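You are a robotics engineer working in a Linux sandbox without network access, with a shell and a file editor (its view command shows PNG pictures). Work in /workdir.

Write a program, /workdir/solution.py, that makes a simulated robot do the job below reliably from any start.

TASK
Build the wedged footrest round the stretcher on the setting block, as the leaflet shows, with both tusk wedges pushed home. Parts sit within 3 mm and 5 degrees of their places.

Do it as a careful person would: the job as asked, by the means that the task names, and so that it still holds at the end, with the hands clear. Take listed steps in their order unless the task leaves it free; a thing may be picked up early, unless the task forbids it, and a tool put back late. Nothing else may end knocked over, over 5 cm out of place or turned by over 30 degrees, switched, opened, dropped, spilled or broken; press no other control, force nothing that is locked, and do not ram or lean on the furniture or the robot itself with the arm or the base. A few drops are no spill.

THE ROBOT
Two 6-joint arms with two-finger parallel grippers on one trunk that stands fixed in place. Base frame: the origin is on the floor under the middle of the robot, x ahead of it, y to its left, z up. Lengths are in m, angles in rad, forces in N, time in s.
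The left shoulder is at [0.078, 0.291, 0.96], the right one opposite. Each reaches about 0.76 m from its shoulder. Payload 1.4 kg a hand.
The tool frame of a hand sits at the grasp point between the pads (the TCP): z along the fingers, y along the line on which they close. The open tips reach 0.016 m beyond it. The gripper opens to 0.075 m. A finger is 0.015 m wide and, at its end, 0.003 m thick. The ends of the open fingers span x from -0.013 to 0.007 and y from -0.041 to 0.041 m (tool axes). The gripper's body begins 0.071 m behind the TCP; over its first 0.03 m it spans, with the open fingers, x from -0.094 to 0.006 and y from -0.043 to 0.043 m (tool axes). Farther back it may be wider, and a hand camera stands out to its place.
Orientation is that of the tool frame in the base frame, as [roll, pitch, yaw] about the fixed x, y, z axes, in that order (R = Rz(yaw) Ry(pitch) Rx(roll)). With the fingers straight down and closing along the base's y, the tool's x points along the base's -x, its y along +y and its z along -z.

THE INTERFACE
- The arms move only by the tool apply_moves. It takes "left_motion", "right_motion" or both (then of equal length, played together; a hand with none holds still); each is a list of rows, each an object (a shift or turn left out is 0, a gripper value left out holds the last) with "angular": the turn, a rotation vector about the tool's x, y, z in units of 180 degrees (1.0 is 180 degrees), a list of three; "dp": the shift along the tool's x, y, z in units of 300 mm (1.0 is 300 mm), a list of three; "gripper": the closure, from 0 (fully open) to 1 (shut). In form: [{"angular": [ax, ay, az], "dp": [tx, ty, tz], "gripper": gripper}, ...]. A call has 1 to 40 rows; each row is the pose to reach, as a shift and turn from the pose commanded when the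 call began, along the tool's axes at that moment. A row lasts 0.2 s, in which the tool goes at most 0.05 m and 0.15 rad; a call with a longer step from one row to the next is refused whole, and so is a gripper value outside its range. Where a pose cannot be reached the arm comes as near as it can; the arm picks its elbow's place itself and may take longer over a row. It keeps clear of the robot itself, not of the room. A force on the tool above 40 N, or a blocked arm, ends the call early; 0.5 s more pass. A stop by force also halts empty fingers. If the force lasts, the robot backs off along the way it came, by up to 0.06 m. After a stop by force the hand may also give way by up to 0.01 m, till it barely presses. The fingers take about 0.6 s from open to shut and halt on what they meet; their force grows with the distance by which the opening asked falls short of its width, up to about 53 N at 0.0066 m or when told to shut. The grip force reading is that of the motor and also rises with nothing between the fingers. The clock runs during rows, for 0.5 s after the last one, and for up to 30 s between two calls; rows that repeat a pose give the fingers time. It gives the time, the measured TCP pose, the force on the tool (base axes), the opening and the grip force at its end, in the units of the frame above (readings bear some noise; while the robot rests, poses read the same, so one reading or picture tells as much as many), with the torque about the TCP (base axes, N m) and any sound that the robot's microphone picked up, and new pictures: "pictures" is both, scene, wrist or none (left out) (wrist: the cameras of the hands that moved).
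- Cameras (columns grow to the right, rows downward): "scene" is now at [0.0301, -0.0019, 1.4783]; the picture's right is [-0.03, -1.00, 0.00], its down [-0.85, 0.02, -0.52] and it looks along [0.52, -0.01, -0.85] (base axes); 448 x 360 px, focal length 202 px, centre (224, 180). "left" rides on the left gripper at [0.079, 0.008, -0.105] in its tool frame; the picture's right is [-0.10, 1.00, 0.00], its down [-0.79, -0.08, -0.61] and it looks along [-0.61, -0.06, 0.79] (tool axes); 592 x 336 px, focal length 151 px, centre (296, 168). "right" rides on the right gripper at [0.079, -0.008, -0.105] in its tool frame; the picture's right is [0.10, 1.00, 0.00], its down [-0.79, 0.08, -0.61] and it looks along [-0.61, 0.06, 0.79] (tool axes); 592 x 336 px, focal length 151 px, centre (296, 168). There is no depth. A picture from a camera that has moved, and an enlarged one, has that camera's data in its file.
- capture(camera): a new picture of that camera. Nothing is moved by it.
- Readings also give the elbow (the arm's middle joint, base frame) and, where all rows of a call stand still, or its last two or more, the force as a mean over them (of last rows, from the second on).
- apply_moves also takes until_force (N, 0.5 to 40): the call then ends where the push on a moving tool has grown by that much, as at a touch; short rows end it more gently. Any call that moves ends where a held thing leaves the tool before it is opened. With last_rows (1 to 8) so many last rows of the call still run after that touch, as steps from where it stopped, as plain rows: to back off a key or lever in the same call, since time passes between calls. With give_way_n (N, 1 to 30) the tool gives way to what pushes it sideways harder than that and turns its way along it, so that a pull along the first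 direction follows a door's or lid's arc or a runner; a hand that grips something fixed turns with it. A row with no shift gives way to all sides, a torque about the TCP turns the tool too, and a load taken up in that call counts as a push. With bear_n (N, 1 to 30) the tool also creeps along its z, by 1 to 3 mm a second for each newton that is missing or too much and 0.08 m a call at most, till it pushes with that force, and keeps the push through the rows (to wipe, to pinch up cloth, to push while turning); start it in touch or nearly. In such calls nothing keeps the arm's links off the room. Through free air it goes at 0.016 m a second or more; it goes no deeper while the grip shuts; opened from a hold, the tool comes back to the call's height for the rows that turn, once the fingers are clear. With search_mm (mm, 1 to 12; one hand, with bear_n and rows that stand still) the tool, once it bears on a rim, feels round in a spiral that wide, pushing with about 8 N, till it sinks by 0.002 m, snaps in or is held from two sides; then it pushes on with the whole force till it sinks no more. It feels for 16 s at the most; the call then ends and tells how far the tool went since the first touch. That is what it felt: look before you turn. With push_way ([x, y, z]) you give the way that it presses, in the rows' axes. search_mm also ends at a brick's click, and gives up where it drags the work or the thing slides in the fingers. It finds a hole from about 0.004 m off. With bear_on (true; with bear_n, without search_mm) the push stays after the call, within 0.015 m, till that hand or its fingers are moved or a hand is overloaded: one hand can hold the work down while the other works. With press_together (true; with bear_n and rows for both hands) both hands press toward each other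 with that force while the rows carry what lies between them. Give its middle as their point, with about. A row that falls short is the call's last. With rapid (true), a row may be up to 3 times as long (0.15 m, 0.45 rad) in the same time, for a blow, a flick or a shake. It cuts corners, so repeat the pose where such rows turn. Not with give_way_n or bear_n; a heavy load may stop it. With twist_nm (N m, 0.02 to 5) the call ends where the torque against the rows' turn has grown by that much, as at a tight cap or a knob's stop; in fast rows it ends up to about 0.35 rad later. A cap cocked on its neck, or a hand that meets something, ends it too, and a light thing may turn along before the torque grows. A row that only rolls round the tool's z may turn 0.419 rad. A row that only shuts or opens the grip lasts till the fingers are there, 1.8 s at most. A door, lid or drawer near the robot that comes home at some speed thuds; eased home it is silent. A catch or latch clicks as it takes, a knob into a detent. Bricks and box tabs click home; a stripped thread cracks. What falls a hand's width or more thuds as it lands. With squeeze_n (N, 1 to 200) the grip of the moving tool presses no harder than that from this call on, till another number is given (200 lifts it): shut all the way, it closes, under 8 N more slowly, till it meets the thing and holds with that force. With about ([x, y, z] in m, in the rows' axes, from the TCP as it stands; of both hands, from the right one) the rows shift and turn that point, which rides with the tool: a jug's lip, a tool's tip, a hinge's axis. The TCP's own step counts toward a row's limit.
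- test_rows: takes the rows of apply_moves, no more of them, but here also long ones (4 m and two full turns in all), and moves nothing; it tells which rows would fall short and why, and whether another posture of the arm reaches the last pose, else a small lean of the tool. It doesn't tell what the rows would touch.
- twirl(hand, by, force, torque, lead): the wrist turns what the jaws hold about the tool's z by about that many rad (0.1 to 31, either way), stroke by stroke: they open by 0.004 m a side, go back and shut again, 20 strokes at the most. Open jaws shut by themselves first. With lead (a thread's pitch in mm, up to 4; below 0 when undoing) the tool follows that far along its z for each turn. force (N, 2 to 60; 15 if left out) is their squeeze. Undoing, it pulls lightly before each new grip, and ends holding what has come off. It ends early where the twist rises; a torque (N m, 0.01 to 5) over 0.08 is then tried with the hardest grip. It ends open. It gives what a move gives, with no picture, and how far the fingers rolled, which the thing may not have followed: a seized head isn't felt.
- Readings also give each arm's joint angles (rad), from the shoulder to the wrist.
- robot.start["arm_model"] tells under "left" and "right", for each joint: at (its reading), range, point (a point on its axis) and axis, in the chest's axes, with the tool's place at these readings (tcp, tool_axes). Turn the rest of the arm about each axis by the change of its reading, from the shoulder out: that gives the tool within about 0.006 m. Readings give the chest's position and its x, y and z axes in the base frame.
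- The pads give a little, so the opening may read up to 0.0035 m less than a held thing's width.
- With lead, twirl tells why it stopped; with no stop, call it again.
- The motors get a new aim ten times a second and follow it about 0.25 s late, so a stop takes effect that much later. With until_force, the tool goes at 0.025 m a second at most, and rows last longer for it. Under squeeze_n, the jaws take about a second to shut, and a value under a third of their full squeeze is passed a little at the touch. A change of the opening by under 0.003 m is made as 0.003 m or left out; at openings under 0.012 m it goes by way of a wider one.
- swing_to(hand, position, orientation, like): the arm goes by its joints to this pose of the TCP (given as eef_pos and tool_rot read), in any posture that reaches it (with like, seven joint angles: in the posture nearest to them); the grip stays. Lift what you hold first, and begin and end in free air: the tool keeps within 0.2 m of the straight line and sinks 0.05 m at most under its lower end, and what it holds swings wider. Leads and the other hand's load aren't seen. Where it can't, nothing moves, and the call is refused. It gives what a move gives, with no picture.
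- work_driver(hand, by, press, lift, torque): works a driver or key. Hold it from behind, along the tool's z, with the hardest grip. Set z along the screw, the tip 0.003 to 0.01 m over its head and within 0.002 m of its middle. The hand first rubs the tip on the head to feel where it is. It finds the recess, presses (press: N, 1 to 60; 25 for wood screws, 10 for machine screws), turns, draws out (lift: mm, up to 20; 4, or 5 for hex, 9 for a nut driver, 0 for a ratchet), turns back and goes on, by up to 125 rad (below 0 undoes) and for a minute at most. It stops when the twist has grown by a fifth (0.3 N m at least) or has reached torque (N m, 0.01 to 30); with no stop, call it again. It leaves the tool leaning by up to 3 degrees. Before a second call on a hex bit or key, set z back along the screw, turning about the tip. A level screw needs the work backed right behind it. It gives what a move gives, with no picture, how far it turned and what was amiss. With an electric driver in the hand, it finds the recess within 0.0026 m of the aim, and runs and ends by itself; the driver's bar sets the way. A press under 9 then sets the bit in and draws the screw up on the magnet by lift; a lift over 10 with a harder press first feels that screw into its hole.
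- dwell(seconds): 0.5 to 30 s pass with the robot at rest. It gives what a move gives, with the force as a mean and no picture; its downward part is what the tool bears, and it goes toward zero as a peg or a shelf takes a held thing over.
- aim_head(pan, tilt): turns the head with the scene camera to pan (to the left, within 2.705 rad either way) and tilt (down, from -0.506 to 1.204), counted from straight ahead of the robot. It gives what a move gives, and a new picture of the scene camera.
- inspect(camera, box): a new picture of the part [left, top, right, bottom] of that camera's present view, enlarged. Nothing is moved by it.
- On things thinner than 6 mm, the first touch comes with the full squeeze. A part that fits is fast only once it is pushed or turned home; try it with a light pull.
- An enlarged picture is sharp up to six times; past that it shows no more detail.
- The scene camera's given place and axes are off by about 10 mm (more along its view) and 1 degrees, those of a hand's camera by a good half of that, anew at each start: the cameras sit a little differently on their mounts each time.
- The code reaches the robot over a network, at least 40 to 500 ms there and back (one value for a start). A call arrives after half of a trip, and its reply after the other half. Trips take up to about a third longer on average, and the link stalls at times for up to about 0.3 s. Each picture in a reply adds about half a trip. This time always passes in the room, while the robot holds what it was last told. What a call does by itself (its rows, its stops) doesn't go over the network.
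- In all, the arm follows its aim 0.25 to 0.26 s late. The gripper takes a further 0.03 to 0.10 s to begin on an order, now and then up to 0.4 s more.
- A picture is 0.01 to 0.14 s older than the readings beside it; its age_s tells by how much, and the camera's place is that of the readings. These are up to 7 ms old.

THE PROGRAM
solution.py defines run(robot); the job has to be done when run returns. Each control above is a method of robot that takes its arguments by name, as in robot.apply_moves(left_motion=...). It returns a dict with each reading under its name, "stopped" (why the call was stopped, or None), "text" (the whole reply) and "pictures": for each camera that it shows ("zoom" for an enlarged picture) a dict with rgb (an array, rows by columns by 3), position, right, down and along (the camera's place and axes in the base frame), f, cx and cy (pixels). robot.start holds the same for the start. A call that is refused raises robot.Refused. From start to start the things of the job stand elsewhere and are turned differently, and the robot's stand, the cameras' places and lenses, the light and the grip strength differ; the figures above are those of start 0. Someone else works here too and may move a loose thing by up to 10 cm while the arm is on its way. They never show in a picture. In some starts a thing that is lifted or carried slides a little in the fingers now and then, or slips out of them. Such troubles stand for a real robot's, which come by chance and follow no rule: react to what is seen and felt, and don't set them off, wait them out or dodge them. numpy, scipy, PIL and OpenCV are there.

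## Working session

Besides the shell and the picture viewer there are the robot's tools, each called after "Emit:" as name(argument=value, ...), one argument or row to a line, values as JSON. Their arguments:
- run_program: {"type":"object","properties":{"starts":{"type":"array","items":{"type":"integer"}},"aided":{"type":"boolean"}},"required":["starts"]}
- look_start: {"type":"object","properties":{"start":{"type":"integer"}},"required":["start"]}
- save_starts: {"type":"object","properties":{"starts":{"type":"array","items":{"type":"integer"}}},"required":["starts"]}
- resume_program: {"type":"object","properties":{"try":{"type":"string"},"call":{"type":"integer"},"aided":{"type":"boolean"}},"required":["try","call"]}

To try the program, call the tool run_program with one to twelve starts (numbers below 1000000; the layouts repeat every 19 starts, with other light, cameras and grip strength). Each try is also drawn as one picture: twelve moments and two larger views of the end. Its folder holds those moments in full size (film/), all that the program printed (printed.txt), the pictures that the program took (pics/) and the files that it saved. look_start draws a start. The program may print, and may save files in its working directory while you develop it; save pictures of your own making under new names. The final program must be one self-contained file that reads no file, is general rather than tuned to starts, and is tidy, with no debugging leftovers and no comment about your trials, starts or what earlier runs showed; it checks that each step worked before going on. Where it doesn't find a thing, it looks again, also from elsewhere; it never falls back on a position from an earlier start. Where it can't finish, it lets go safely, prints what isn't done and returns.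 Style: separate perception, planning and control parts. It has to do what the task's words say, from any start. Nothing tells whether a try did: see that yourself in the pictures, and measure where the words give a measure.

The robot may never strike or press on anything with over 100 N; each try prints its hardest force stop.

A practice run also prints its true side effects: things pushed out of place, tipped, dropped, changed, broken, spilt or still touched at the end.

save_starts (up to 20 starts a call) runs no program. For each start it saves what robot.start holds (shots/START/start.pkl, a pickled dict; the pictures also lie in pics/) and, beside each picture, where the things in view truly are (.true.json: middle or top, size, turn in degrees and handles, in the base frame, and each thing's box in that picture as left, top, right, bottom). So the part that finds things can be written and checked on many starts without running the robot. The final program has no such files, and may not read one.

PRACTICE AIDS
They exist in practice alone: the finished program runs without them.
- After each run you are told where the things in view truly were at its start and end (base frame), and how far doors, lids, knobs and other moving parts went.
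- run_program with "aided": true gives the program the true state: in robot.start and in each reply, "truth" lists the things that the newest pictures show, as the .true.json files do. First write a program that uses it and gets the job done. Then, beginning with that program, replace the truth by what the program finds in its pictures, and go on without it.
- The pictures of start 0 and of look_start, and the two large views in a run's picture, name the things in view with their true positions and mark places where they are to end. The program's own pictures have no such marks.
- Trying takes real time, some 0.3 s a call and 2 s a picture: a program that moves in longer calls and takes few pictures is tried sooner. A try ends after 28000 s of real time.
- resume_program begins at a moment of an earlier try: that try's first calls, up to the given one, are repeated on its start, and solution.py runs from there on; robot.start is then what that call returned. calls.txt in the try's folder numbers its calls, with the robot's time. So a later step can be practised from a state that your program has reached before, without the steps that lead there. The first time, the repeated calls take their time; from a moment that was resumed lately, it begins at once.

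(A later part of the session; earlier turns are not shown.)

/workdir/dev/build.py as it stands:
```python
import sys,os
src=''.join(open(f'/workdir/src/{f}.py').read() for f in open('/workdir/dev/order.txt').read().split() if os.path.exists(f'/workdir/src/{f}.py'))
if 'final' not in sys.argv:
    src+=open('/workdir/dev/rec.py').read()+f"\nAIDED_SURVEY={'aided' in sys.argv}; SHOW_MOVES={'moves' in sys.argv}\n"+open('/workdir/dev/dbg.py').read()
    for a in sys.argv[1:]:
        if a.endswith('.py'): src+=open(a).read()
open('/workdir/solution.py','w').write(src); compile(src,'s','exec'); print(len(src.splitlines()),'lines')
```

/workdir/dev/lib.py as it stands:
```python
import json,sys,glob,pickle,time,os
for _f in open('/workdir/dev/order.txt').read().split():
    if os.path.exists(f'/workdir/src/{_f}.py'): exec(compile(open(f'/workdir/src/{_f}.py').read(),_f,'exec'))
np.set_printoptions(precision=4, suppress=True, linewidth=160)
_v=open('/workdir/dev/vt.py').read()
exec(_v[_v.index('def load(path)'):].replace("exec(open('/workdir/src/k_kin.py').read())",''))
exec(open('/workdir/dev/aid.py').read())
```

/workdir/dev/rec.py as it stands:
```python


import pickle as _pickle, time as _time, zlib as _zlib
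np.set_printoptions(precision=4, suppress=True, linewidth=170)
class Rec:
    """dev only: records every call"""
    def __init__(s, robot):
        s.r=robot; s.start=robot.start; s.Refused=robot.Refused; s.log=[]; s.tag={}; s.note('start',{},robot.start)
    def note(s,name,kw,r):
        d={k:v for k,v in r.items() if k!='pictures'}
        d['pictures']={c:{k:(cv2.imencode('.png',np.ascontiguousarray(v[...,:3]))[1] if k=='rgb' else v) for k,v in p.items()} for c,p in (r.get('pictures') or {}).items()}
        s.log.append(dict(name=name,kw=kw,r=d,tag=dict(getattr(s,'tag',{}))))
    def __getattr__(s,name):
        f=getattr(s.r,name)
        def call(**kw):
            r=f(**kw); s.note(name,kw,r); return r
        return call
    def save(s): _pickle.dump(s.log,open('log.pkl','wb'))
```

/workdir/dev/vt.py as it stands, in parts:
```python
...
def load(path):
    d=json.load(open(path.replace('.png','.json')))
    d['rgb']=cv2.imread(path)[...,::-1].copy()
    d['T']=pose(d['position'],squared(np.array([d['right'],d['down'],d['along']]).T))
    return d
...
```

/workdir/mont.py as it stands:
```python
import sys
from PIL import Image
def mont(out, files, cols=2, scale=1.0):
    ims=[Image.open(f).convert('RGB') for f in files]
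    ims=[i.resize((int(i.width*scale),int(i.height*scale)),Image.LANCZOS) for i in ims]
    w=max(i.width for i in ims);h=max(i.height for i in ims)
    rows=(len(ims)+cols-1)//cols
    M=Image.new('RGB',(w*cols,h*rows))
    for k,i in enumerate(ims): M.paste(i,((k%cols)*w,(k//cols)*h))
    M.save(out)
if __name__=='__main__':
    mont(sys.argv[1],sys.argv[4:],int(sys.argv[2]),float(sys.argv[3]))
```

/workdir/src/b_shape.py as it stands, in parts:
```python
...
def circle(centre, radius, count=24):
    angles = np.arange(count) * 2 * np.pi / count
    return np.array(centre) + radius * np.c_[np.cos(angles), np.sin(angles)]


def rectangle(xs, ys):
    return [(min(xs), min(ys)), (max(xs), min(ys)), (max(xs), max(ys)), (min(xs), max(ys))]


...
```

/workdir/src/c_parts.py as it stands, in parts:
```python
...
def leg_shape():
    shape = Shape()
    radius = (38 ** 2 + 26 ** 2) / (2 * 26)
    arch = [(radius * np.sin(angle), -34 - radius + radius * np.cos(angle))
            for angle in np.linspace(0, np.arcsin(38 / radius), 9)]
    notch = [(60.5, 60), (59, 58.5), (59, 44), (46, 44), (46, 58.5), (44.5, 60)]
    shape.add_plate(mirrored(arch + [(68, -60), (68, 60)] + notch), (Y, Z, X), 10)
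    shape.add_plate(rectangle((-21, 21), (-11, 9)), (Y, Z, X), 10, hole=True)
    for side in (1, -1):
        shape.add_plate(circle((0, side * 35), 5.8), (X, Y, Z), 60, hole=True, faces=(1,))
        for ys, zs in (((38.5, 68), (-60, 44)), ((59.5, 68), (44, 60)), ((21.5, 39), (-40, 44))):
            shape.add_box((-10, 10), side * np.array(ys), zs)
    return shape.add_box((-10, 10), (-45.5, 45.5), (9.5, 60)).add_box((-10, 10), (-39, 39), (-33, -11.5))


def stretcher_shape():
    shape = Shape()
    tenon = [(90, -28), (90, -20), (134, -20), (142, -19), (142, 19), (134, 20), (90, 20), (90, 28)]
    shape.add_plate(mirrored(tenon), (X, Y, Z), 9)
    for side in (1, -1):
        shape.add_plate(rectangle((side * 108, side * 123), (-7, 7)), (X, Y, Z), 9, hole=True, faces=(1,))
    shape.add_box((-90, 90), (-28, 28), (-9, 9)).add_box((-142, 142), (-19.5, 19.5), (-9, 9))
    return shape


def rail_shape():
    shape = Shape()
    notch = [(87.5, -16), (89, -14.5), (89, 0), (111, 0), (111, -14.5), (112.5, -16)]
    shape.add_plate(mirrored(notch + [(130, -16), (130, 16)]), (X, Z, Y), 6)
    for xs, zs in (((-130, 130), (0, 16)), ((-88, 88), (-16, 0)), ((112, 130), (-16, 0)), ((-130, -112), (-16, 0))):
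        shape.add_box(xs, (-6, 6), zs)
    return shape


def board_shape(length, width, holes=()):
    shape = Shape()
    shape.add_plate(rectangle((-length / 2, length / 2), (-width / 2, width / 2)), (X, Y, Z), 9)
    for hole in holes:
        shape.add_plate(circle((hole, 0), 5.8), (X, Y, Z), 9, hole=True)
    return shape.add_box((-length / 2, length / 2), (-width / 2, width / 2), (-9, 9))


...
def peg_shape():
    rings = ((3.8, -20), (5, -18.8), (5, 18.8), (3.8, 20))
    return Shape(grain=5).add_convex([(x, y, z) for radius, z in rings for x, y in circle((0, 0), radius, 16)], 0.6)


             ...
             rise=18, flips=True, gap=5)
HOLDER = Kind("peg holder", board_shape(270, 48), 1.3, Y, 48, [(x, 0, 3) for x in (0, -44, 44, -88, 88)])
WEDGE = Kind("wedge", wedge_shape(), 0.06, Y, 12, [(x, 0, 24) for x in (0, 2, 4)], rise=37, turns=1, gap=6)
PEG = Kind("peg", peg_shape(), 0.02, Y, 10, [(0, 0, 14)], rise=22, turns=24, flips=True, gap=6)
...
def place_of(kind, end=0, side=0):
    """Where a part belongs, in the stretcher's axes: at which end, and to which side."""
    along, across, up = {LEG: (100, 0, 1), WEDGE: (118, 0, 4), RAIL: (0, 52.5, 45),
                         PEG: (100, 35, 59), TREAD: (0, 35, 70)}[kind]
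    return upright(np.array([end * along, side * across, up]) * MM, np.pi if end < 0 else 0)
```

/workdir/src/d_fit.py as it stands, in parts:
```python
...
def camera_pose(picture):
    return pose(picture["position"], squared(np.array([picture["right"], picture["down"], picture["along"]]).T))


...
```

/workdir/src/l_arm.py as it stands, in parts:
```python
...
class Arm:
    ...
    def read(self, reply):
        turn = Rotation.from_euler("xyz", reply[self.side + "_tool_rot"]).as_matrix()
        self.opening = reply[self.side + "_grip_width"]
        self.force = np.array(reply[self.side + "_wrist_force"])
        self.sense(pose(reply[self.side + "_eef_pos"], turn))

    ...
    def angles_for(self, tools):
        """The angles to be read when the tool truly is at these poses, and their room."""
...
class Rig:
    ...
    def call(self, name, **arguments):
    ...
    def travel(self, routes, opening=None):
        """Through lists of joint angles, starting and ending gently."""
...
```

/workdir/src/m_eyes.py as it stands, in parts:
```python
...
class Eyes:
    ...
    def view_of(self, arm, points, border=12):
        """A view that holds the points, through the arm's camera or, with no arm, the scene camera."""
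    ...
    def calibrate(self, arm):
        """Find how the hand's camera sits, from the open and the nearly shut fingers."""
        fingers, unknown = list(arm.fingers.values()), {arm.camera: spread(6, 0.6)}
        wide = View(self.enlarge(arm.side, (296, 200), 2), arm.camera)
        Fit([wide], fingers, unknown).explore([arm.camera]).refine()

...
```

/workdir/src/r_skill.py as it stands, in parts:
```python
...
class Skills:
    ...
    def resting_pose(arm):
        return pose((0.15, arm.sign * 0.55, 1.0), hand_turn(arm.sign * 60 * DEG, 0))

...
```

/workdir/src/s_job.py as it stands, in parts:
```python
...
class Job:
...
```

View /workdir/v/a.png

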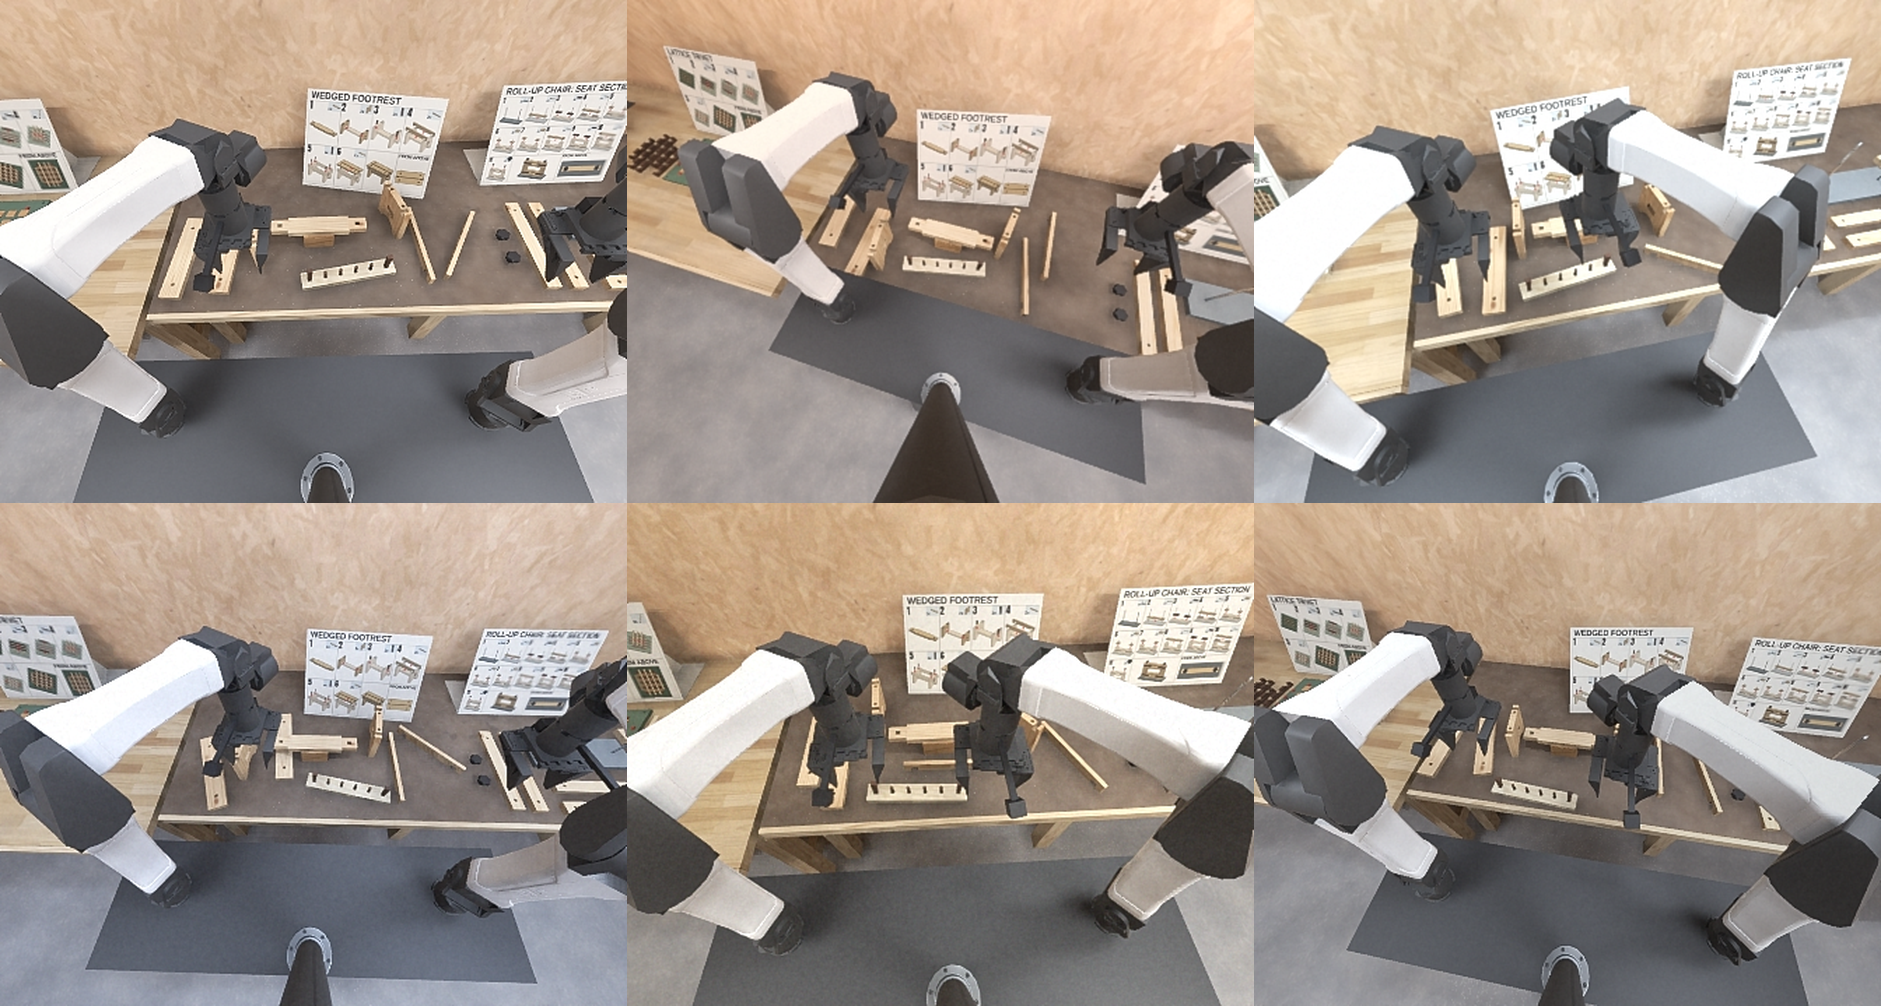

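```bash
cd /workdir && cat runs/007_start0/pics/005_zoom.json; python3 - <<'E'
import cv2,pickle
print(cv2.imread('/workdir/runs/007_start0/pics/005_zoom.png').shape)
for s in range(19):
    st=pickle.load(open(f'/workdir/shots/{s}/start.pkl','rb')); p=st['pictures']['scene']
    print(s,st['head pan, tilt'],round(p['f']),[round(v,2) for v in st['left_eef_pos']],[round(v,2) for v in st['right_eef_pos']])
E
head -12 runs/011_start0/calls.txt | cut -c1-200; python3 -c "
import pickle
g=pickle.load(open('/workdir/dev/g.pkl','rb')); print({k:round(v,2) for k,v in g.items()})"; sed -n 1,45p dev/shp.py
```

```text
{"position": [0.0301, -0.0019, 1.4783], "right": [-0.026, -0.9997, 0.0], "down": [-0.8531, 0.0222, -0.5213], "along": [0.5211, -0.0135, -0.8534], "f": 604.8, "cx": 340.5, "cy": 209.9, "age_s": 0.019}(360, 448, 3)
0 [-0.026, 1.023] 202 [0.3, 0.15, 1.01] [0.26, -0.46, 1.01]
1 [0.105, 1.105] 197 [0.32, 0.23, 1.01] [0.27, -0.06, 1.01]
2 [0.309, 1.124] 170 [0.29, 0.26, 1.01] [0.31, -0.3, 1.01]
3 [-0.206, 1.0] 213 [0.31, 0.13, 1.01] [0.31, -0.13, 1.01]
4 [0.18, 1.031] 230 [0.3, 0.26, 1.01] [0.27, -0.03, 1.01]
5 [0.019, 1.096] 230 [0.31, 0.13, 1.01] [0.26, -0.1, 1.01]
6 [-0.099, 1.129] 200 [0.25, 0.1, 1.01] [0.3, -0.14, 1.01]
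7 [0.023, 1.023] 170 [0.3, 0.14, 1.01] [0.27, -0.46, 1.01]
8 [0.075, 1.054] 204 [0.3, 0.14, 1.01] [0.3, -0.14, 1.01]
9 [-0.175, 1.042] 174 [0.27, 0.06, 1.01] [0.34, -0.25, 1.01]
10 [0.002, 1.079] 228 [0.3, 0.15, 1.01] [0.26, -0.08, 1.01]
11 [0.014, 1.059] 231 [0.29, 0.17, 1.01] [0.27, -0.06, 1.01]
12 [-0.045, 0.977] 215 [0.29, 0.16, 1.01] [0.26, -0.09, 1.01]
13 [0.145, 1.044] 214 [0.28, 0.18, 1.01] [0.26, -0.09, 1.01]
14 [-0.023, 0.991] 176 [0.26, 0.1, 1.01] [0.3, -0.14, 1.01]
15 [-0.115, 1.093] 226 [0.3, 0.15, 1.01] [0.3, -0.15, 1.01]
16 [-0.129, 1.112] 181 [0.26, 0.09, 1.01] [0.25, -0.1, 1.01]
17 [0.15, 0.995] 181 [0.33, 0.29, 1.01] [0.26, -0.06, 1.01]
18 [0.093, 1.08] 185 [0.3, 0.15, 1.01] [0.26, -0.09, 1.01]
1 0.1 s inspect
2 0.9 s inspect
3 2.2 s swing_to
4 3.1 s swing_to
5 6.7 s apply_moves
6 7.0 s inspect
7 7.3 s inspect
8 12.4 s apply_moves
9 12.6 s inspect
10 14.7 s apply_moves
11 14.9 s inspect
12 16.5 s apply_moves
{'aw': np.float64(42.5), 'ah': np.float64(25.62), 'ni': np.float64(45.67), 'no': np.float64(58.63), 'nd': np.float64(43.81), 'nc': np.float64(0.72), 'my': np.float64(21.25), 'mz0': np.float64(-10.54), 'mz1': np.float64(9.32), 'hr': np.float64(5.58), 'hy': np.float64(34.92), 'lt': np.float64(9.99), 'lw': np.float64(67.95), 'lh': np.float64(59.72), 'sh': np.float64(90.17), 'tw': np.float64(20.06), 'se': np.float64(142.07), 'sc': np.float64(1.05), 's0': np.float64(108.84), 's1': np.float64(123.46), 'sy': np.float64(6.78), 'st': np.float64(8.76), 'sw': np.float64(28.07), 'r0': np.float64(89.55), 'r1': np.float64(110.88), 'rd': np.float64(0.3), 'rc': np.float64(1.02), 'rl': np.float64(130.22), 'rt': np.float64(5.96), 'rh': np.float64(15.85), 'tx': np.float64(99.92), 'ty': 0, 'tr': np.float64(5.34), 'tl': np.float64(140.06), 'tw2': np.float64(28.93), 'tt':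 np.float64(8.63), 'wb': np.float64(0.86), 'wy': np.float64(5.91), 'wt': np.float64(7.91), 'ws': np.float64(8.0), 'wh': np.float64(31.79), 'pr': np.float64(4.85), 'pc': np.float64(1.13), 'ph': np.float64(19.97), 'hl': np.float64(135.7), 'hw': np.float64(24.09)}
exec(open('/workdir/dev/lib.py').read())
G=dict(aw=41,ah=26,ni=46,no=59,nd=44,nc=1.5,my=21,mz0=-11,mz1=9,hr=5.8,hy=35,lt=10,lw=68,lh=60,
 sh=90,tw=20,se=142,sc=1.5,s0=108,s1=123,sy=7,st=9,sw=28, r0=89,r1=111,rd=0,rc=1.5,rl=130,rt=6,rh=16, tx=100,ty=0,tr=5.8,tl=140,tw2=29,tt=9, wb=1,wy=6,wt=8,ws=8,wh=32, pr=5,pc=1.2,ph=20,hl=135,hw=24)
def make(g):
    globals().update(g); S={}
    shape = Shape(); radius = (aw ** 2 + ah ** 2) / (2 * ah)
    arch = [(radius * np.sin(a), -lh+ah - radius + radius * np.cos(a)) for a in np.linspace(0, np.arcsin(aw / radius), 9)]
    notch = [(no+nc, lh), (no, lh-nc), (no, nd), (ni, nd), (ni, lh-nc), (ni-nc, lh)]
    shape.add_plate(mirrored(arch + [(lw, -lh), (lw, lh)] + notch), (Y, Z, X), lt)
    shape.add_plate(rectangle((-my, my), (mz0, mz1)), (Y, Z, X), lt, hole=True)
    for side in (1, -1): shape.add_plate(circle((0, side * hy), hr), (X, Y, Z), lh, hole=True, faces=(1,))
    S['leg']=shape
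    shape = Shape(); tenon = [(sh, -sw), (sh, -tw), (se-sc, -tw), (se, -tw+sc), (se, tw-sc), (se-sc, tw), (sh, tw), (sh, sw)]
    shape.add_plate(mirrored(tenon), (X, Y, Z), st)
    for side in (1, -1): shape.add_plate(rectangle((side * s0, side * s1), (-sy, sy)), (X, Y, Z), st, hole=True, faces=(1,))
    S['stretcher']=shape
    shape = Shape(); notch = [(r0-rc, -rh), (r0, -rh+rc), (r0, rd), (r1, rd), (r1, -rh+rc), (r1+rc, -rh)]
    shape.add_plate(mirrored(notch + [(rl, -rh), (rl, rh)]), (X, Z, Y), rt); S['rail']=shape
    shape = Shape(); shape.add_plate(rectangle((-tl, tl), (-tw2, tw2)), (X, Y, Z), tt)
    for h in (-tx,tx): shape.add_plate(circle((h, ty), tr), (X, Y, Z), tt, hole=True)
    S['tread']=shape
    shape = Shape(); shape.add_plate(rectangle((-hl, hl), (-hw, hw)), (X, Y, Z), 9); S['peg holder']=shape
    S['wedge']=Shape(grain=5).add_convex([(x, y, z) for x, z in ((-8, wh), (wt, wh), (-ws, -wh), (wb, -wh)) for y in (-wy, wy)])
    rings = ((pr-pc, -ph), (pr, -ph+pc), (pr, ph-pc), (pr-pc, ph))
    S['peg']=Shape(grain=5).add_convex([(x, y, z) for radius, z in rings for x, y in circle((0, 0), radius, 16)], 0.6)
    for k in (LEG,STRETCHER,RAIL,TREAD,HOLDER):
        S[k.name].solids,S[k.name].low,S[k.name].high=k.shape.solids,k.shape.low,k.shape.high
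    return S
KN={k.name:k for k in (LEG,STRETCHER,RAIL,TREAD,HOLDER,WEDGE,PEG)}
def rebuild(L,lk,S,loose=1.0):
    hand=Frame(lk['hand'],PALM); cam=Frame(lk['mount'],None,hand); head=Frame(lk['head']) if lk['head'] is not None else None
    shapes=[PALM,FINGERS[1],FINGERS[-1],CAMERA,UPPER_ARM,FOREARM,WRIST]
    scr=[[Frame(w,s) for w,s in zip(a,shapes)] for a in lk['screens']]; me=lk['arm']=='right'
    pics=[pic(l['r']['pictures']['zoom']) for l in L[lk['n']-len(lk['cams'])+1:lk['n']+1]]
    views=[View(p,head if c=='scene' else cam,scr[1-me]+(scr[me] if c=='scene' else scr[me][:3])) for p,c in zip(pics,lk['cams'])]
    parts=[Frame(w,S[n],name=n) for n,w,_ in lk['parts']]
    vis=[p for p in parts if any(len(v.edges_of(p,parts,10))>4 for v in views)]
    unk={hand:spread(1,0.2)}
    if head: unk[head]=spread(2,0.1)
    for p,(n,w,par) in zip(parts,lk['parts']):
        if p in vis: unk[p]=spread((1.5,1.5,0),(0,0,1)) if par is None else spread(1.0*loose,1.0*loose)
    return Fit(views,vis,unk,parts+[Frame([p for p in parts if p.name=='stretcher'][0].world,BLOCK)],pitch=5)
if __name__=='__main__':
    run=sys.argv[1]; L=loadlog(run); LK=pickle.load(open(f'/workdir/runs/{run}/looks.pkl','rb')); g=dict(G); S=make(g)
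    sel=[lk for i,lk in enumerate(LK) if (i%2==0 and not 80<lk['n']<112 and lk['n'] not in(518,520,545,547,549))]
```

```bash
cd /workdir && python3 - <<'E'
import re
p='src/c_parts.py'; s=open(p).read()
s=s.replace("""    radius = (38 ** 2 + 26 ** 2) / (2 * 26)
    arch = [(radius * np.sin(angle), -34 - radius + radius * np.cos(angle))
            for angle in np.linspace(0, np.arcsin(38 / radius), 9)]
    notch = [(60.5, 60), (59, 58.5), (59, 44), (46, 44), (46, 58.5), (44.5, 60)]
""","""    radius = (42.5 ** 2 + 25.6 ** 2) / (2 * 25.6)
    arch = [(radius * np.sin(angle), -34.3 - radius + radius * np.cos(angle))
            for angle in np.linspace(0, np.arcsin(42.5 / radius), 9)]
    notch = [(59.5, 60), (58.8, 59.2), (58.8, 44), (45.9, 44), (45.9, 59.2), (45.2, 60)]
""")
s=s.replace("rectangle((-21, 21), (-11, 9))","rectangle((-21.2, 21.2), (-10.6, 9.2))").replace("circle((0, side * 35), 5.8)","circle((0, side * 35), 5.6)")
s=s.replace("(((38.5, 68), (-60, 44)), ((59.5, 68), (44, 60)), ((21.5, 39), (-40, 44)))","(((43, 68), (-60, 44)), ((59.2, 68), (44, 60)), ((21.5, 44), (-38, 44)))")
s=s.replace("(134, -20), (142, -19), (142, 19), (134, 20)","(141, -20), (142, -19), (142, 19), (141, 20)").replace("rectangle((side * 108, side * 123), (-7, 7))","rectangle((side * 108.8, side * 123.5), (-6.8, 6.8))")
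s=s.replace("[(87.5, -16), (89, -14.5), (89, 0), (111, 0), (111, -14.5), (112.5, -16)]","[(88.4, -16), (89.4, -15), (89.4, 0), (110.8, 0), (110.8, -15), (111.8, -16)]")
s=s.replace("circle((hole, 0), 5.8)","circle((hole, 0), 5.4)").replace("board_shape(270, 48)","board_shape(271, 48)").replace("((3.8, -20), (5, -18.8), (5, 18.8), (3.8, 20))","((3.8, -20), (4.9, -18.9), (4.9, 18.9), (3.8, 20))")
s=s.replace("rise=37, turns=1","rise=33, turns=1").replace("WEDGE: (118, 0, 4)","WEDGE: (118, 0, 8)")
open(p,'w').write(s)
E
cat > dev/x2.py <<'E'
def _x2(self):
    for arm in self.rig.arms: self.eyes.calibrate(arm)
    self.rig.travel({arm: [arm.angles_for(self.skills.resting_pose(arm))[0]] for arm in self.rig.arms})
    r=self.rig.call('aim_head',pan=0.0,tilt=1.05)
    self.eyes.samples=dict(self.eyes.samples,scene=r['pictures']['scene']); self.eyes.head.local=camera_pose(r['pictures']['scene'])
    for xs in ((0.15,0.46),(0.46,0.8)):
        for y in (-0.66,-0.33,0,0.33):
            self.eyes.view_of(None,np.array(list(itertools.product(xs,(y,y+0.33),(0.74,0.8)))),3)
Job.build=_x2
E
python3 dev/build.py dev/x2.py
```

```text
1547 lines
```

Emit:
run_program(
  starts=[19,20,21,22,23,24,25,26,27,28],
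  aided=true,
)

```text
start 19: the program ran to its end; ended at 15 s after 14 calls; force stops 0; side effects: none; picture: runs/014_start19/film.png
truly, at the start (base frame, m): leg board middle [0.512, 0.18, 0.8], turned -86.0 degrees; tusk wedge middle [0.395, 0.027, 0.777], turned -81.0 degrees; notched rail middle [0.507, -0.302, 0.756], turned 4.0 degrees; tread board middle [0.503, 0.277, 0.749], turned -5.0 degrees; leg board middle [0.6, -0.232, 0.8], turned -74.0 degrees; tusk wedge middle [0.43, -0.194, 0.777], turned -81.0 degrees; notched rail middle [0.499, -0.423, 0.756], turned 148.0 degrees; tread board middle [0.491, 0.414, 0.749], turned -4.0 degrees; walnut peg middle [0.401, -0.015, 0.766], turned -81.0 degrees; walnut peg middle [0.409, -0.059, 0.766], turned -81.0 degrees; walnut peg middle [0.416, -0.102, 0.766], turned -81.0 degrees; walnut peg middle [0.423, -0.145, 0.766], turned -81.0 degrees; peg holder middle [0.412, -0.08, 0.749], turned -81.0 degrees; tenoned stretcher middle [0.551, 0.0, 0.799], turned -90.0 degrees
truly, at the end (base frame, m): leg board middle [0.512, 0.18, 0.8], turned -86.0 degrees; tusk wedge middle [0.395, 0.027, 0.777], turned -81.0 degrees; notched rail middle [0.507, -0.302, 0.756], turned 4.0 degrees; tread board middle [0.503, 0.277, 0.749], turned -5.0 degrees; leg board middle [0.6, -0.232, 0.8], turned -74.0 degrees; tusk wedge middle [0.43, -0.194, 0.777], turned -81.0 degrees; notched rail middle [0.499, -0.423, 0.756], turned 148.0 degrees; tread board middle [0.491, 0.414, 0.749], turned -4.0 degrees; walnut peg middle [0.416, -0.102, 0.766], turned -81.0 degrees; walnut peg middle [0.423, -0.145, 0.766], turned -81.0 degrees; star knob middle [0.446, -0.56, 0.752], turned 90.0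 degrees; seat slat middle [0.499, -0.633, 0.75], turned 1.0 degrees; star knob middle [0.526, -0.56, 0.752], turned 90.0 degrees

start 20: the program ran to its end; ended at 8 s after 14 calls; force stops 0; side effects: none; picture: runs/014_start20/film.png
truly, at the start (base frame, m): leg board middle [0.429, 0.239, 0.8], turned -106.0 degrees; tusk wedge middle [0.338, 0.046, 0.777], turned -95.0 degrees; notched rail middle [0.359, -0.359, 0.756], turned 162.0 degrees; tread board middle [0.41, 0.337, 0.749], turned -3.0 degrees; leg board middle [0.473, -0.19, 0.8], turned -69.0 degrees; tusk wedge middle [0.32, -0.177, 0.777], turned -95.0 degrees; notched rail middle [0.344, -0.264, 0.756], turned 8.0 degrees; tread board middle [0.375, 0.437, 0.749], turned 8.0 degrees; walnut peg middle [0.335, 0.003, 0.766], turned -95.0 degrees; walnut peg middle [0.331, -0.041, 0.766], turned -95.0 degrees; walnut peg middle [0.327, -0.085, 0.766], turned -95.0 degrees; walnut peg middle [0.324, -0.129, 0.766], turned -95.0 degrees; peg holder middle [0.329, -0.063, 0.749], turned -95.0 degrees; tenoned stretcher middle [0.451, 0.05, 0.799], turned -90.0 degrees
truly, at the end (base frame, m): leg board middle [0.429, 0.239, 0.8], turned -106.0 degrees; tusk wedge middle [0.338, 0.046, 0.777], turned -95.0 degrees; notched rail middle [0.359, -0.359, 0.756], turned 162.0 degrees; tread board middle [0.41, 0.337, 0.749], turned -3.0 degrees; leg board middle [0.473, -0.19, 0.8], turned -69.0 degrees; tusk wedge middle [0.32, -0.177, 0.777], turned -95.0 degrees; notched rail middle [0.344, -0.264, 0.756], turned 8.0 degrees; tread board middle [0.375, 0.437, 0.749], turned 8.0 degrees; walnut peg middle [0.335, 0.003, 0.766], turned -95.0 degrees; walnut peg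 middle [0.331, -0.041, 0.766], turned -95.0 degrees; walnut peg middle [0.327, -0.085, 0.766], turned -95.0 degrees; walnut peg middle [0.324, -0.129, 0.766], turned -95.0 degrees; star knob middle [0.346, -0.51, 0.752], turned 90.0 degrees; seat slat middle [0.399, -0.583, 0.75], turned 1.0 degrees; star knob middle [0.426, -0.51, 0.752], turned 90.0 degrees; seat slat middle [0.396, -0.654, 0.75], turned 0.0 degrees

start 21: the program ran to its end; ended at 7 s after 14 calls; force stops 0; side effects: none; picture: runs/014_start21/film.png
truly, at the start (base frame, m): leg board middle [0.296, 0.306, 0.8], turned -84.0 degrees; tusk wedge middle [0.276, 0.199, 0.777], turned -78.0 degrees; notched rail middle [0.343, -0.167, 0.756], turned 8.0 degrees; tread board middle [0.315, 0.37, 0.749], turned -1.0 degrees; leg board middle [0.448, -0.079, 0.8], turned -99.0 degrees; tusk wedge middle [0.321, -0.02, 0.777], turned -78.0 degrees; notched rail middle [0.477, -0.232, 0.756], turned -1.0 degrees; tread board middle [0.399, 0.516, 0.749], turned 4.0 degrees; walnut peg middle [0.285, 0.157, 0.766], turned -78.0 degrees; walnut peg middle [0.294, 0.114, 0.766], turned -78.0 degrees; walnut peg middle [0.303, 0.071, 0.766], turned -78.0 degrees; walnut peg middle [0.312, 0.028, 0.766], turned -78.0 degrees; star knob middle [0.296, -0.46, 0.752], turned 90.0 degrees; star knob middle [0.376, -0.46, 0.752], turned 90.0 degrees; tenoned stretcher middle [0.401, 0.1, 0.799], turned -90.0 degrees; seat slat middle [0.349, -0.533, 0.75], turned 0.0 degrees
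truly, at the end (base frame, m): leg board middle [0.296, 0.306, 0.8], turned -84.0 degrees; tusk wedge middle [0.276, 0.199, 0.777], turned -78.0 degrees; notched rail middle [0.343, -0.167, 0.756], turned 8.0 degrees; tread board middle [0.315, 0.37, 0.749], turned -1.0 degrees; leg board middle [0.448, -0.079, 0.8], turned -99.0 degrees; tusk wedge middle [0.321, -0.02, 0.777], turned -78.0 degrees; notched rail middle [0.477, -0.232, 0.756], turned -1.0 degrees; tread board middle [0.399, 0.516, 0.749], turned 4.0 degrees; walnut peg middle [0.285, 0.157, 0.766], turned -78.0 degrees; walnut peg middle [0.294, 0.114, 0.766], turned -78.0 degrees; walnut peg middle [0.303, 0.071, 0.766], turned -78.0 degrees; walnut peg middle [0.312, 0.028, 0.766], turned -78.0 degrees; star knob middle [0.296, -0.46, 0.752], turned 90.0 degrees; seat slat middle [0.349, -0.533, 0.75], turned 0.0 degrees; seat slat middle [0.346, -0.604, 0.75], turned 0.0 degrees; star knob middle [0.376, -0.46, 0.752], turned 90.0 degrees

start 22: the program ran to its end; ended at 9 s after 14 calls; force stops 0; side effects: none; picture: runs/014_start22/film.png
truly, at the start (base frame, m): leg board middle [0.567, 0.029, 0.8], turned -94.0 degrees; tusk wedge middle [0.391, 0.024, 0.777], turned -82.0 degrees; notched rail middle [0.389, -0.435, 0.756], turned 59.0 degrees; tread board middle [0.481, 0.113, 0.749], turned -5.0 degrees; leg board middle [0.563, -0.381, 0.8], turned -80.0 degrees; tusk wedge middle [0.424, -0.198, 0.777], turned -82.0 degrees; notched rail middle [0.609, -0.158, 0.756], turned 101.0 degrees; tread board middle [0.5, 0.25, 0.749], turned 6.0 degrees; walnut peg middle [0.397, -0.019, 0.766], turned -82.0 degrees; walnut peg middle [0.404, -0.062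, 0.766], turned -82.0 degrees; walnut peg middle [0.41, -0.106, 0.766], turned -82.0 degrees; walnut peg middle [0.416, -0.149, 0.766], turned -82.0 degrees; peg holder middle [0.407, -0.084, 0.749], turned -82.0 degrees; tenoned stretcher middle [0.551, -0.15, 0.799], turned -90.0 degrees
truly, at the end (base frame, m): leg board middle [0.567, 0.029, 0.8], turned -94.0 degrees; tusk wedge middle [0.391, 0.024, 0.777], turned -82.0 degrees; notched rail middle [0.389, -0.435, 0.756], turned 59.0 degrees; tread board middle [0.481, 0.113, 0.749], turned -5.0 degrees; leg board middle [0.563, -0.381, 0.8], turned -80.0 degrees; tusk wedge middle [0.424, -0.198, 0.777], turned -82.0 degrees; notched rail middle [0.609, -0.158, 0.756], turned 101.0 degrees; tread board middle [0.5, 0.25, 0.749], turned 6.0 degrees; walnut peg middle [0.416, -0.149, 0.766], turned -82.0 degrees; star knob middle [0.446, -0.71, 0.752], turned 90.0 degrees

start 23: the program ran to its end; ended at 8 s after 14 calls; force stops 0; side effects: none; picture: runs/014_start23/film.png
truly, at the start (base frame, m): leg board middle [0.439, 0.296, 0.8], turned -100.0 degrees; tusk wedge middle [0.399, 0.211, 0.777], turned -99.0 degrees; notched rail middle [0.437, -0.225, 0.756], turned 165.0 degrees; tread board middle [0.421, 0.393, 0.749], turned -8.0 degrees; leg board middle [0.605, -0.113, 0.8], turned -61.0 degrees; tusk wedge middle [0.364, -0.01, 0.777], turned -99.0 degrees; notched rail middle [0.463, -0.335, 0.756], turned -173.0 degrees; tread board middle [0.437, 0.497, 0.749], turned 179.0 degrees; walnut peg middle [0.392, 0.168, 0.766], turned -99.0 degrees; walnut peg middle [0.385, 0.125, 0.766], turned -99.0 degrees; walnut peg middle [0.378, 0.081, 0.766],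 turned -99.0 degrees; walnut peg middle [0.371, 0.038, 0.766], turned -99.0 degrees; peg holder middle [0.382, 0.103, 0.749], turned -99.0 degrees; tenoned stretcher middle [0.501, 0.1, 0.799], turned -90.0 degrees
truly, at the end (base frame, m): leg board middle [0.439, 0.296, 0.8], turned -100.0 degrees; tusk wedge middle [0.399, 0.211, 0.777], turned -99.0 degrees; notched rail middle [0.437, -0.225, 0.756], turned 165.0 degrees; tread board middle [0.421, 0.393, 0.749], turned -8.0 degrees; leg board middle [0.605, -0.113, 0.8], turned -61.0 degrees; tusk wedge middle [0.364, -0.01, 0.777], turned -99.0 degrees; notched rail middle [0.463, -0.335, 0.756], turned -173.0 degrees; tread board middle [0.437, 0.497, 0.749], turned 179.0 degrees; walnut peg middle [0.392, 0.168, 0.766], turned -99.0 degrees; walnut peg middle [0.385, 0.125, 0.766], turned -99.0 degrees; walnut peg middle [0.378, 0.081, 0.766], turned -99.0 degrees; walnut peg middle [0.371, 0.038, 0.766], turned -99.0 degrees; star knob middle [0.396, -0.46, 0.752], turned 90.0 degrees; seat slat middle [0.449, -0.533, 0.75], turned 1.0 degrees; seat slat middle [0.446, -0.604, 0.75], turned 0.0 degrees; star knob middle [0.476, -0.46, 0.752], turned 90.0 degrees

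start 24: the program ran to its end; ended at 8 s after 14 calls; force stops 0; side effects: none; picture: runs/014_start24/film.png
truly, at the start (base frame, m): leg board middle [0.42, 0.233, 0.8], turned -88.0 degrees; tusk wedge middle [0.262, 0.087, 0.777], turned -77.0 degrees; notched rail middle [0.373, -0.253, 0.756], turned 11.0 degrees; tread board middle [0.49, 0.319, 0.749], turned -5.0 degrees; leg board middle [0.427, -0.135, 0.8], turned -79.0 degrees; tusk wedge middle [0.313, -0.131, 0.777], turned -77.0 degrees; notched rail middle [0.397, -0.389, 0.756], turned -169.0 degrees; tread board middle [0.525, 0.435, 0.749], turned 9.0 degrees; walnut peg middle [0.272, 0.045, 0.766], turned -77.0 degrees; walnut peg middle [0.282, 0.002, 0.766], turned -77.0 degrees; walnut peg middle [0.292, -0.041, 0.766], turned -77.0 degrees; walnut peg middle [0.302, -0.084, 0.766], turned -77.0 degrees; peg holder middle [0.287, -0.019, 0.749], turned -77.0 degrees; tenoned stretcher middle [0.451, 0.05, 0.799], turned -90.0 degrees
truly, at the end (base frame, m): leg board middle [0.42, 0.233, 0.8], turned -88.0 degrees; tusk wedge middle [0.262, 0.087, 0.777], turned -77.0 degrees; notched rail middle [0.373, -0.253, 0.756], turned 11.0 degrees; tread board middle [0.49, 0.319, 0.749], turned -5.0 degrees; leg board middle [0.427, -0.135, 0.8], turned -79.0 degrees; tusk wedge middle [0.313, -0.131, 0.777], turned -77.0 degrees; notched rail middle [0.397, -0.389, 0.756], turned -169.0 degrees; tread board middle [0.525, 0.435, 0.749], turned 9.0 degrees; walnut peg middle [0.272, 0.045, 0.766], turned -77.0 degrees; walnut peg middle [0.282, 0.002, 0.766], turned -77.0 degrees; walnut peg middle [0.292, -0.041, 0.766], turned -77.0 degrees; walnut peg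 middle [0.302, -0.084, 0.766], turned -77.0 degrees; star knob middle [0.346, -0.51, 0.752], turned 90.0 degrees; seat slat middle [0.399, -0.583, 0.75], turned 1.0 degrees; seat slat middle [0.396, -0.654, 0.75], turned 0.0 degrees; star knob middle [0.426, -0.51, 0.752], turned 90.0 degrees

start 25: the program ran to its end; ended at 14 s after 14 calls; force stops 0; side effects: none; picture: runs/014_start25/film.png
truly, at the start (base frame, m): leg board middle [0.387, 0.146, 0.8], turned -89.0 degrees; tusk wedge middle [0.333, 0.079, 0.777], turned -122.0 degrees; notched rail middle [0.402, -0.345, 0.756], turned 17.0 degrees; tread board middle [0.338, 0.206, 0.749], turned 2.0 degrees; leg board middle [0.406, -0.252, 0.8], turned -87.0 degrees; tusk wedge middle [0.215, -0.111, 0.777], turned -122.0 degrees; notched rail middle [0.413, -0.469, 0.756], turned -177.0 degrees; tread board middle [0.347, 0.351, 0.749], turned 7.0 degrees; walnut peg middle [0.31, 0.043, 0.766], turned -122.0 degrees; walnut peg middle [0.287, 0.005, 0.766], turned -122.0 degrees; walnut peg middle [0.263, -0.032, 0.766], turned -122.0 degrees; walnut peg middle [0.24, -0.069, 0.766], turned -122.0 degrees; tenoned stretcher middle [0.401, -0.05, 0.799], turned -90.0 degrees; peg holder middle [0.275, -0.013, 0.749], turned -122.0 degrees; leaflet middle [0.661, -0.052, 0.873], turned -75.0 degrees
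truly, at the end (base frame, m): leg board middle [0.387, 0.146, 0.8], turned -89.0 degrees; tusk wedge middle [0.333, 0.079, 0.777], turned -122.0 degrees; notched rail middle [0.402, -0.345, 0.756], turned 17.0 degrees; tread board middle [0.338, 0.206, 0.749], turned 2.0 degrees; leg board middle [0.406, -0.252, 0.8], turned -87.0 degrees; tusk wedge middle [0.215, -0.111, 0.777], turned -122.0 degrees; notched rail middle [0.413, -0.469, 0.756], turned -177.0 degrees; tread board middle [0.347, 0.351, 0.749], turned 7.0 degrees; walnut peg middle [0.31, 0.043, 0.766], turned -122.0 degrees; walnut peg middle [0.287, 0.005, 0.766], turned -122.0 degrees; walnut peg middle [0.263, -0.032, 0.766], turned -122.0 degrees; walnut peg middle [0.24, -0.069, 0.766], turned -122.0 degrees; star knob middle [0.296, -0.61, 0.752], turned 90.0 degrees; star knob middle [0.376, -0.61, 0.752], turned 90.0 degrees; seat slat middle [0.349, -0.683, 0.75], turned 1.0 degrees; seat slat middle [0.346, -0.754, 0.75], turned 0.0 degrees

start 26: the program ran to its end; ended at 9 s after 14 calls; force stops 0; side effects: none; picture: runs/014_start26/film.png
truly, at the start (base frame, m): leg board middle [0.452, 0.23, 0.8], turned -98.0 degrees; tusk wedge middle [0.382, -0.003, 0.777], turned -101.0 degrees; notched rail middle [0.446, -0.275, 0.756], turned 0.0 degrees; tread board middle [0.415, 0.344, 0.749], turned 20.0 degrees; leg board middle [0.555, -0.211, 0.8], turned -98.0 degrees; tusk wedge middle [0.339, -0.223, 0.777], turned -101.0 degrees; notched rail middle [0.519, -0.409, 0.756], turned 47.0 degrees; tread board middle [0.528, 0.113, 0.749], turned 5.0 degrees; walnut peg middle [0.374, -0.046, 0.766], turned -101.0 degrees; walnut peg middle [0.365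, -0.089, 0.766], turned -101.0 degrees; walnut peg middle [0.357, -0.132, 0.766], turned -101.0 degrees; walnut peg middle [0.348, -0.175, 0.766], turned -101.0 degrees; star knob middle [0.396, -0.56, 0.752], turned 90.0 degrees; tenoned stretcher middle [0.501, 0.0, 0.799], turned -90.0 degrees; star knob middle [0.476, -0.56, 0.752], turned 90.0 degrees; seat slat middle [0.449, -0.633, 0.75], turned 1.0 degrees
truly, at the end (base frame, m): leg board middle [0.452, 0.23, 0.8], turned -98.0 degrees; tusk wedge middle [0.382, -0.003, 0.777], turned -101.0 degrees; notched rail middle [0.446, -0.275, 0.756], turned 0.0 degrees; tread board middle [0.415, 0.344, 0.749], turned 20.0 degrees; leg board middle [0.555, -0.211, 0.8], turned -98.0 degrees; tusk wedge middle [0.339, -0.223, 0.777], turned -101.0 degrees; notched rail middle [0.519, -0.409, 0.756], turned 47.0 degrees; tread board middle [0.528, 0.113, 0.749], turned 5.0 degrees; walnut peg middle [0.374, -0.046, 0.766], turned -101.0 degrees; walnut peg middle [0.365, -0.089, 0.766], turned -101.0 degrees; walnut peg middle [0.357, -0.132, 0.766], turned -101.0 degrees; walnut peg middle [0.348, -0.175, 0.766], turned -101.0 degrees; star knob middle [0.396, -0.56, 0.752], turned 90.0 degrees; seat slat middle [0.449, -0.633, 0.75], turned 1.0 degrees; star knob middle [0.476, -0.56, 0.752], turned 90.0 degrees; seat slat middle [0.446, -0.704, 0.75], turned 0.0 degrees

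start 27: the program ran to its end; ended at 11 s after 14 calls; force stops 0; side effects: none; picture: runs/014_start27/film.png
truly, at the start (base frame, m): leg board middle [0.443, 0.186, 0.8], turned -100.0 degrees; tusk wedge middle [0.324, 0.057, 0.777], turned -88.0 degrees; notched rail middle [0.418, -0.244, 0.756], turned 9.0 degrees; tread board middle [0.423, 0.255, 0.749], turned 0.0 degrees; leg board middle [0.466, -0.184, 0.8], turned -91.0 degrees; tusk wedge middle [0.333, -0.166, 0.777], turned -88.0 degrees; notched rail middle [0.626, -0.427, 0.756], turned 86.0 degrees; tread board middle [0.414, 0.345, 0.749], turned -5.0 degrees; walnut peg middle [0.325, 0.014, 0.766], turned -88.0 degrees; walnut peg middle [0.327, -0.03, 0.766], turned -88.0 degrees; walnut peg middle [0.329, -0.074, 0.766], turned -88.0 degrees; walnut peg middle [0.331, -0.118, 0.766], turned -88.0 degrees; peg holder middle [0.328, -0.052, 0.749], turned -88.0 degrees; tenoned stretcher middle [0.501, 0.0, 0.799], turned -90.0 degrees
truly, at the end (base frame, m): leg board middle [0.443, 0.186, 0.8], turned -100.0 degrees; tusk wedge middle [0.324, 0.057, 0.777], turned -88.0 degrees; notched rail middle [0.418, -0.244, 0.756], turned 9.0 degrees; tread board middle [0.423, 0.255, 0.749], turned 0.0 degrees; leg board middle [0.466, -0.184, 0.8], turned -91.0 degrees; tusk wedge middle [0.333, -0.166, 0.777], turned -88.0 degrees; notched rail middle [0.626, -0.427, 0.756], turned 86.0 degrees; tread board middle [0.414, 0.345, 0.749], turned -5.0 degrees; walnut peg middle [0.325, 0.014, 0.766], turned -88.0 degrees; walnut peg middle [0.327, -0.03, 0.766], turned -88.0 degrees; walnut peg middle [0.329, -0.074, 0.766], turned -88.0 degrees; walnut peg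 middle [0.331, -0.118, 0.766], turned -88.0 degrees; star knob middle [0.396, -0.56, 0.752], turned 90.0 degrees; seat slat middle [0.449, -0.633, 0.75], turned 1.0 degrees; star knob middle [0.476, -0.56, 0.752], turned 90.0 degrees; seat slat middle [0.446, -0.704, 0.75], turned 0.0 degrees

start 28: the program ran to its end; ended at 9 s after 14 calls; force stops 0; side effects: none; picture: runs/014_start28/film.png
truly, at the start (base frame, m): leg board middle [0.534, 0.109, 0.8], turned -105.0 degrees; tusk wedge middle [0.262, 0.001, 0.777], turned -64.0 degrees; notched rail middle [0.378, -0.371, 0.756], turned -12.0 degrees; tread board middle [0.403, 0.19, 0.749], turned 0.0 degrees; leg board middle [0.497, -0.28, 0.8], turned -98.0 degrees; tusk wedge middle [0.362, -0.2, 0.777], turned -64.0 degrees; notched rail middle [0.423, -0.528, 0.756], turned 21.0 degrees; tread board middle [0.475, 0.292, 0.749], turned -11.0 degrees; walnut peg middle [0.281, -0.038, 0.766], turned -64.0 degrees; walnut peg middle [0.301, -0.077, 0.766], turned -64.0 degrees; walnut peg middle [0.32, -0.117, 0.766], turned -64.0 degrees; walnut peg middle [0.34, -0.156, 0.766], turned -64.0 degrees; peg holder middle [0.311, -0.097, 0.749], turned -64.0 degrees; tenoned stretcher middle [0.451, -0.1, 0.799], turned -90.0 degrees
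truly, at the end (base frame, m): leg board middle [0.534, 0.109, 0.8], turned -105.0 degrees; tusk wedge middle [0.262, 0.001, 0.777], turned -64.0 degrees; notched rail middle [0.378, -0.371, 0.756], turned -12.0 degrees; tread board middle [0.403, 0.19, 0.749], turned 0.0 degrees; leg board middle [0.497, -0.28, 0.8], turned -98.0 degrees; tusk wedge middle [0.362, -0.2, 0.777], turned -64.0 degrees; notched rail middle [0.423, -0.528, 0.756], turned 21.0 degrees; tread board middle [0.475, 0.292, 0.749], turned -11.0 degrees; walnut peg middle [0.281, -0.038, 0.766], turned -64.0 degrees; walnut peg middle [0.301, -0.077, 0.766], turned -64.0 degrees; walnut peg middle [0.32, -0.117, 0.766], turned -64.0 degrees; walnut peg middle [0.34, -0.156, 0.766], turned -64.0 degrees; star knob middle [0.346, -0.66, 0.752], turned 90.0 degrees; star knob middle [0.426, -0.66, 0.752], turned 90.0 degrees; seat slat middle [0.399, -0.733, 0.75], turned 1.0 degrees; seat slat middle [0.396, -0.804, 0.75], turned 0.0 degrees
```

```bash
cd /workdir && python3 mont.py v/a.png 4 1.0 runs/014_start{21,26}/pics/0{07,08,09,10,11,12,13,14}_zoom.png; cat runs/014_start21/dbg.txt; ls runs/014_start21/pics | grep png | tr '\n' ' '; ls -la --time-style=full-iso runs/014_start*/dbg.txt | awk '{print $7,$9}' | head -10
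```

```text
mount left [-1.8 -7.   0.4 -0.3 -0.2  0.2]
mount right [-4.5  0.9  2.   0.5 -0.2 -0.1]
END 14 13
000_left.png 000_right.png 000_scene.png 001_zoom.png 002_zoom.png 006_scene.png 007_zoom.png 008_zoom.png 009_zoom.png 010_zoom.png 011_zoom.png 012_zoom.png 013_zoom.png 014_zoom.png 15:21:39.335889388 runs/014_start19/dbg.txt
15:22:12.308466422 runs/014_start20/dbg.txt
15:21:37.389059495 runs/014_start21/dbg.txt
15:22:41.260913940 runs/014_start22/dbg.txt
15:22:10.029851002 runs/014_start23/dbg.txt
15:22:39.706985539 runs/014_start24/dbg.txt
15:21:39.806710655 runs/014_start25/dbg.txt
15:22:08.678180505 runs/014_start26/dbg.txt
15:22:08.973354236 runs/014_start27/dbg.txt
15:21:34.062478566 runs/014_start28/dbg.txtTraceback (most recent call last):
  File "/workdir/mont.py", line 12, in <module>
    mont(sys.argv[1],sys.argv[4:],int(sys.argv[2]),float(sys.argv[3]))
    ~~~~^^^^^^^^^^^^^^^^^^^^^^^^^^^^^^^^^^^^^^^^^^^^^^^^^^^^^^^^^^^^^^
  File "/workdir/mont.py", line 4, in mont
    ims=[Image.open(f).convert('RGB') for f in files]
         ~~~~~~~~~~^^^
    fp = builtins.open(filename, "rb")
FileNotFoundError: [Errno 2] No such file or directory: 'runs/014_start26/pics/007_zoom.png'
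```

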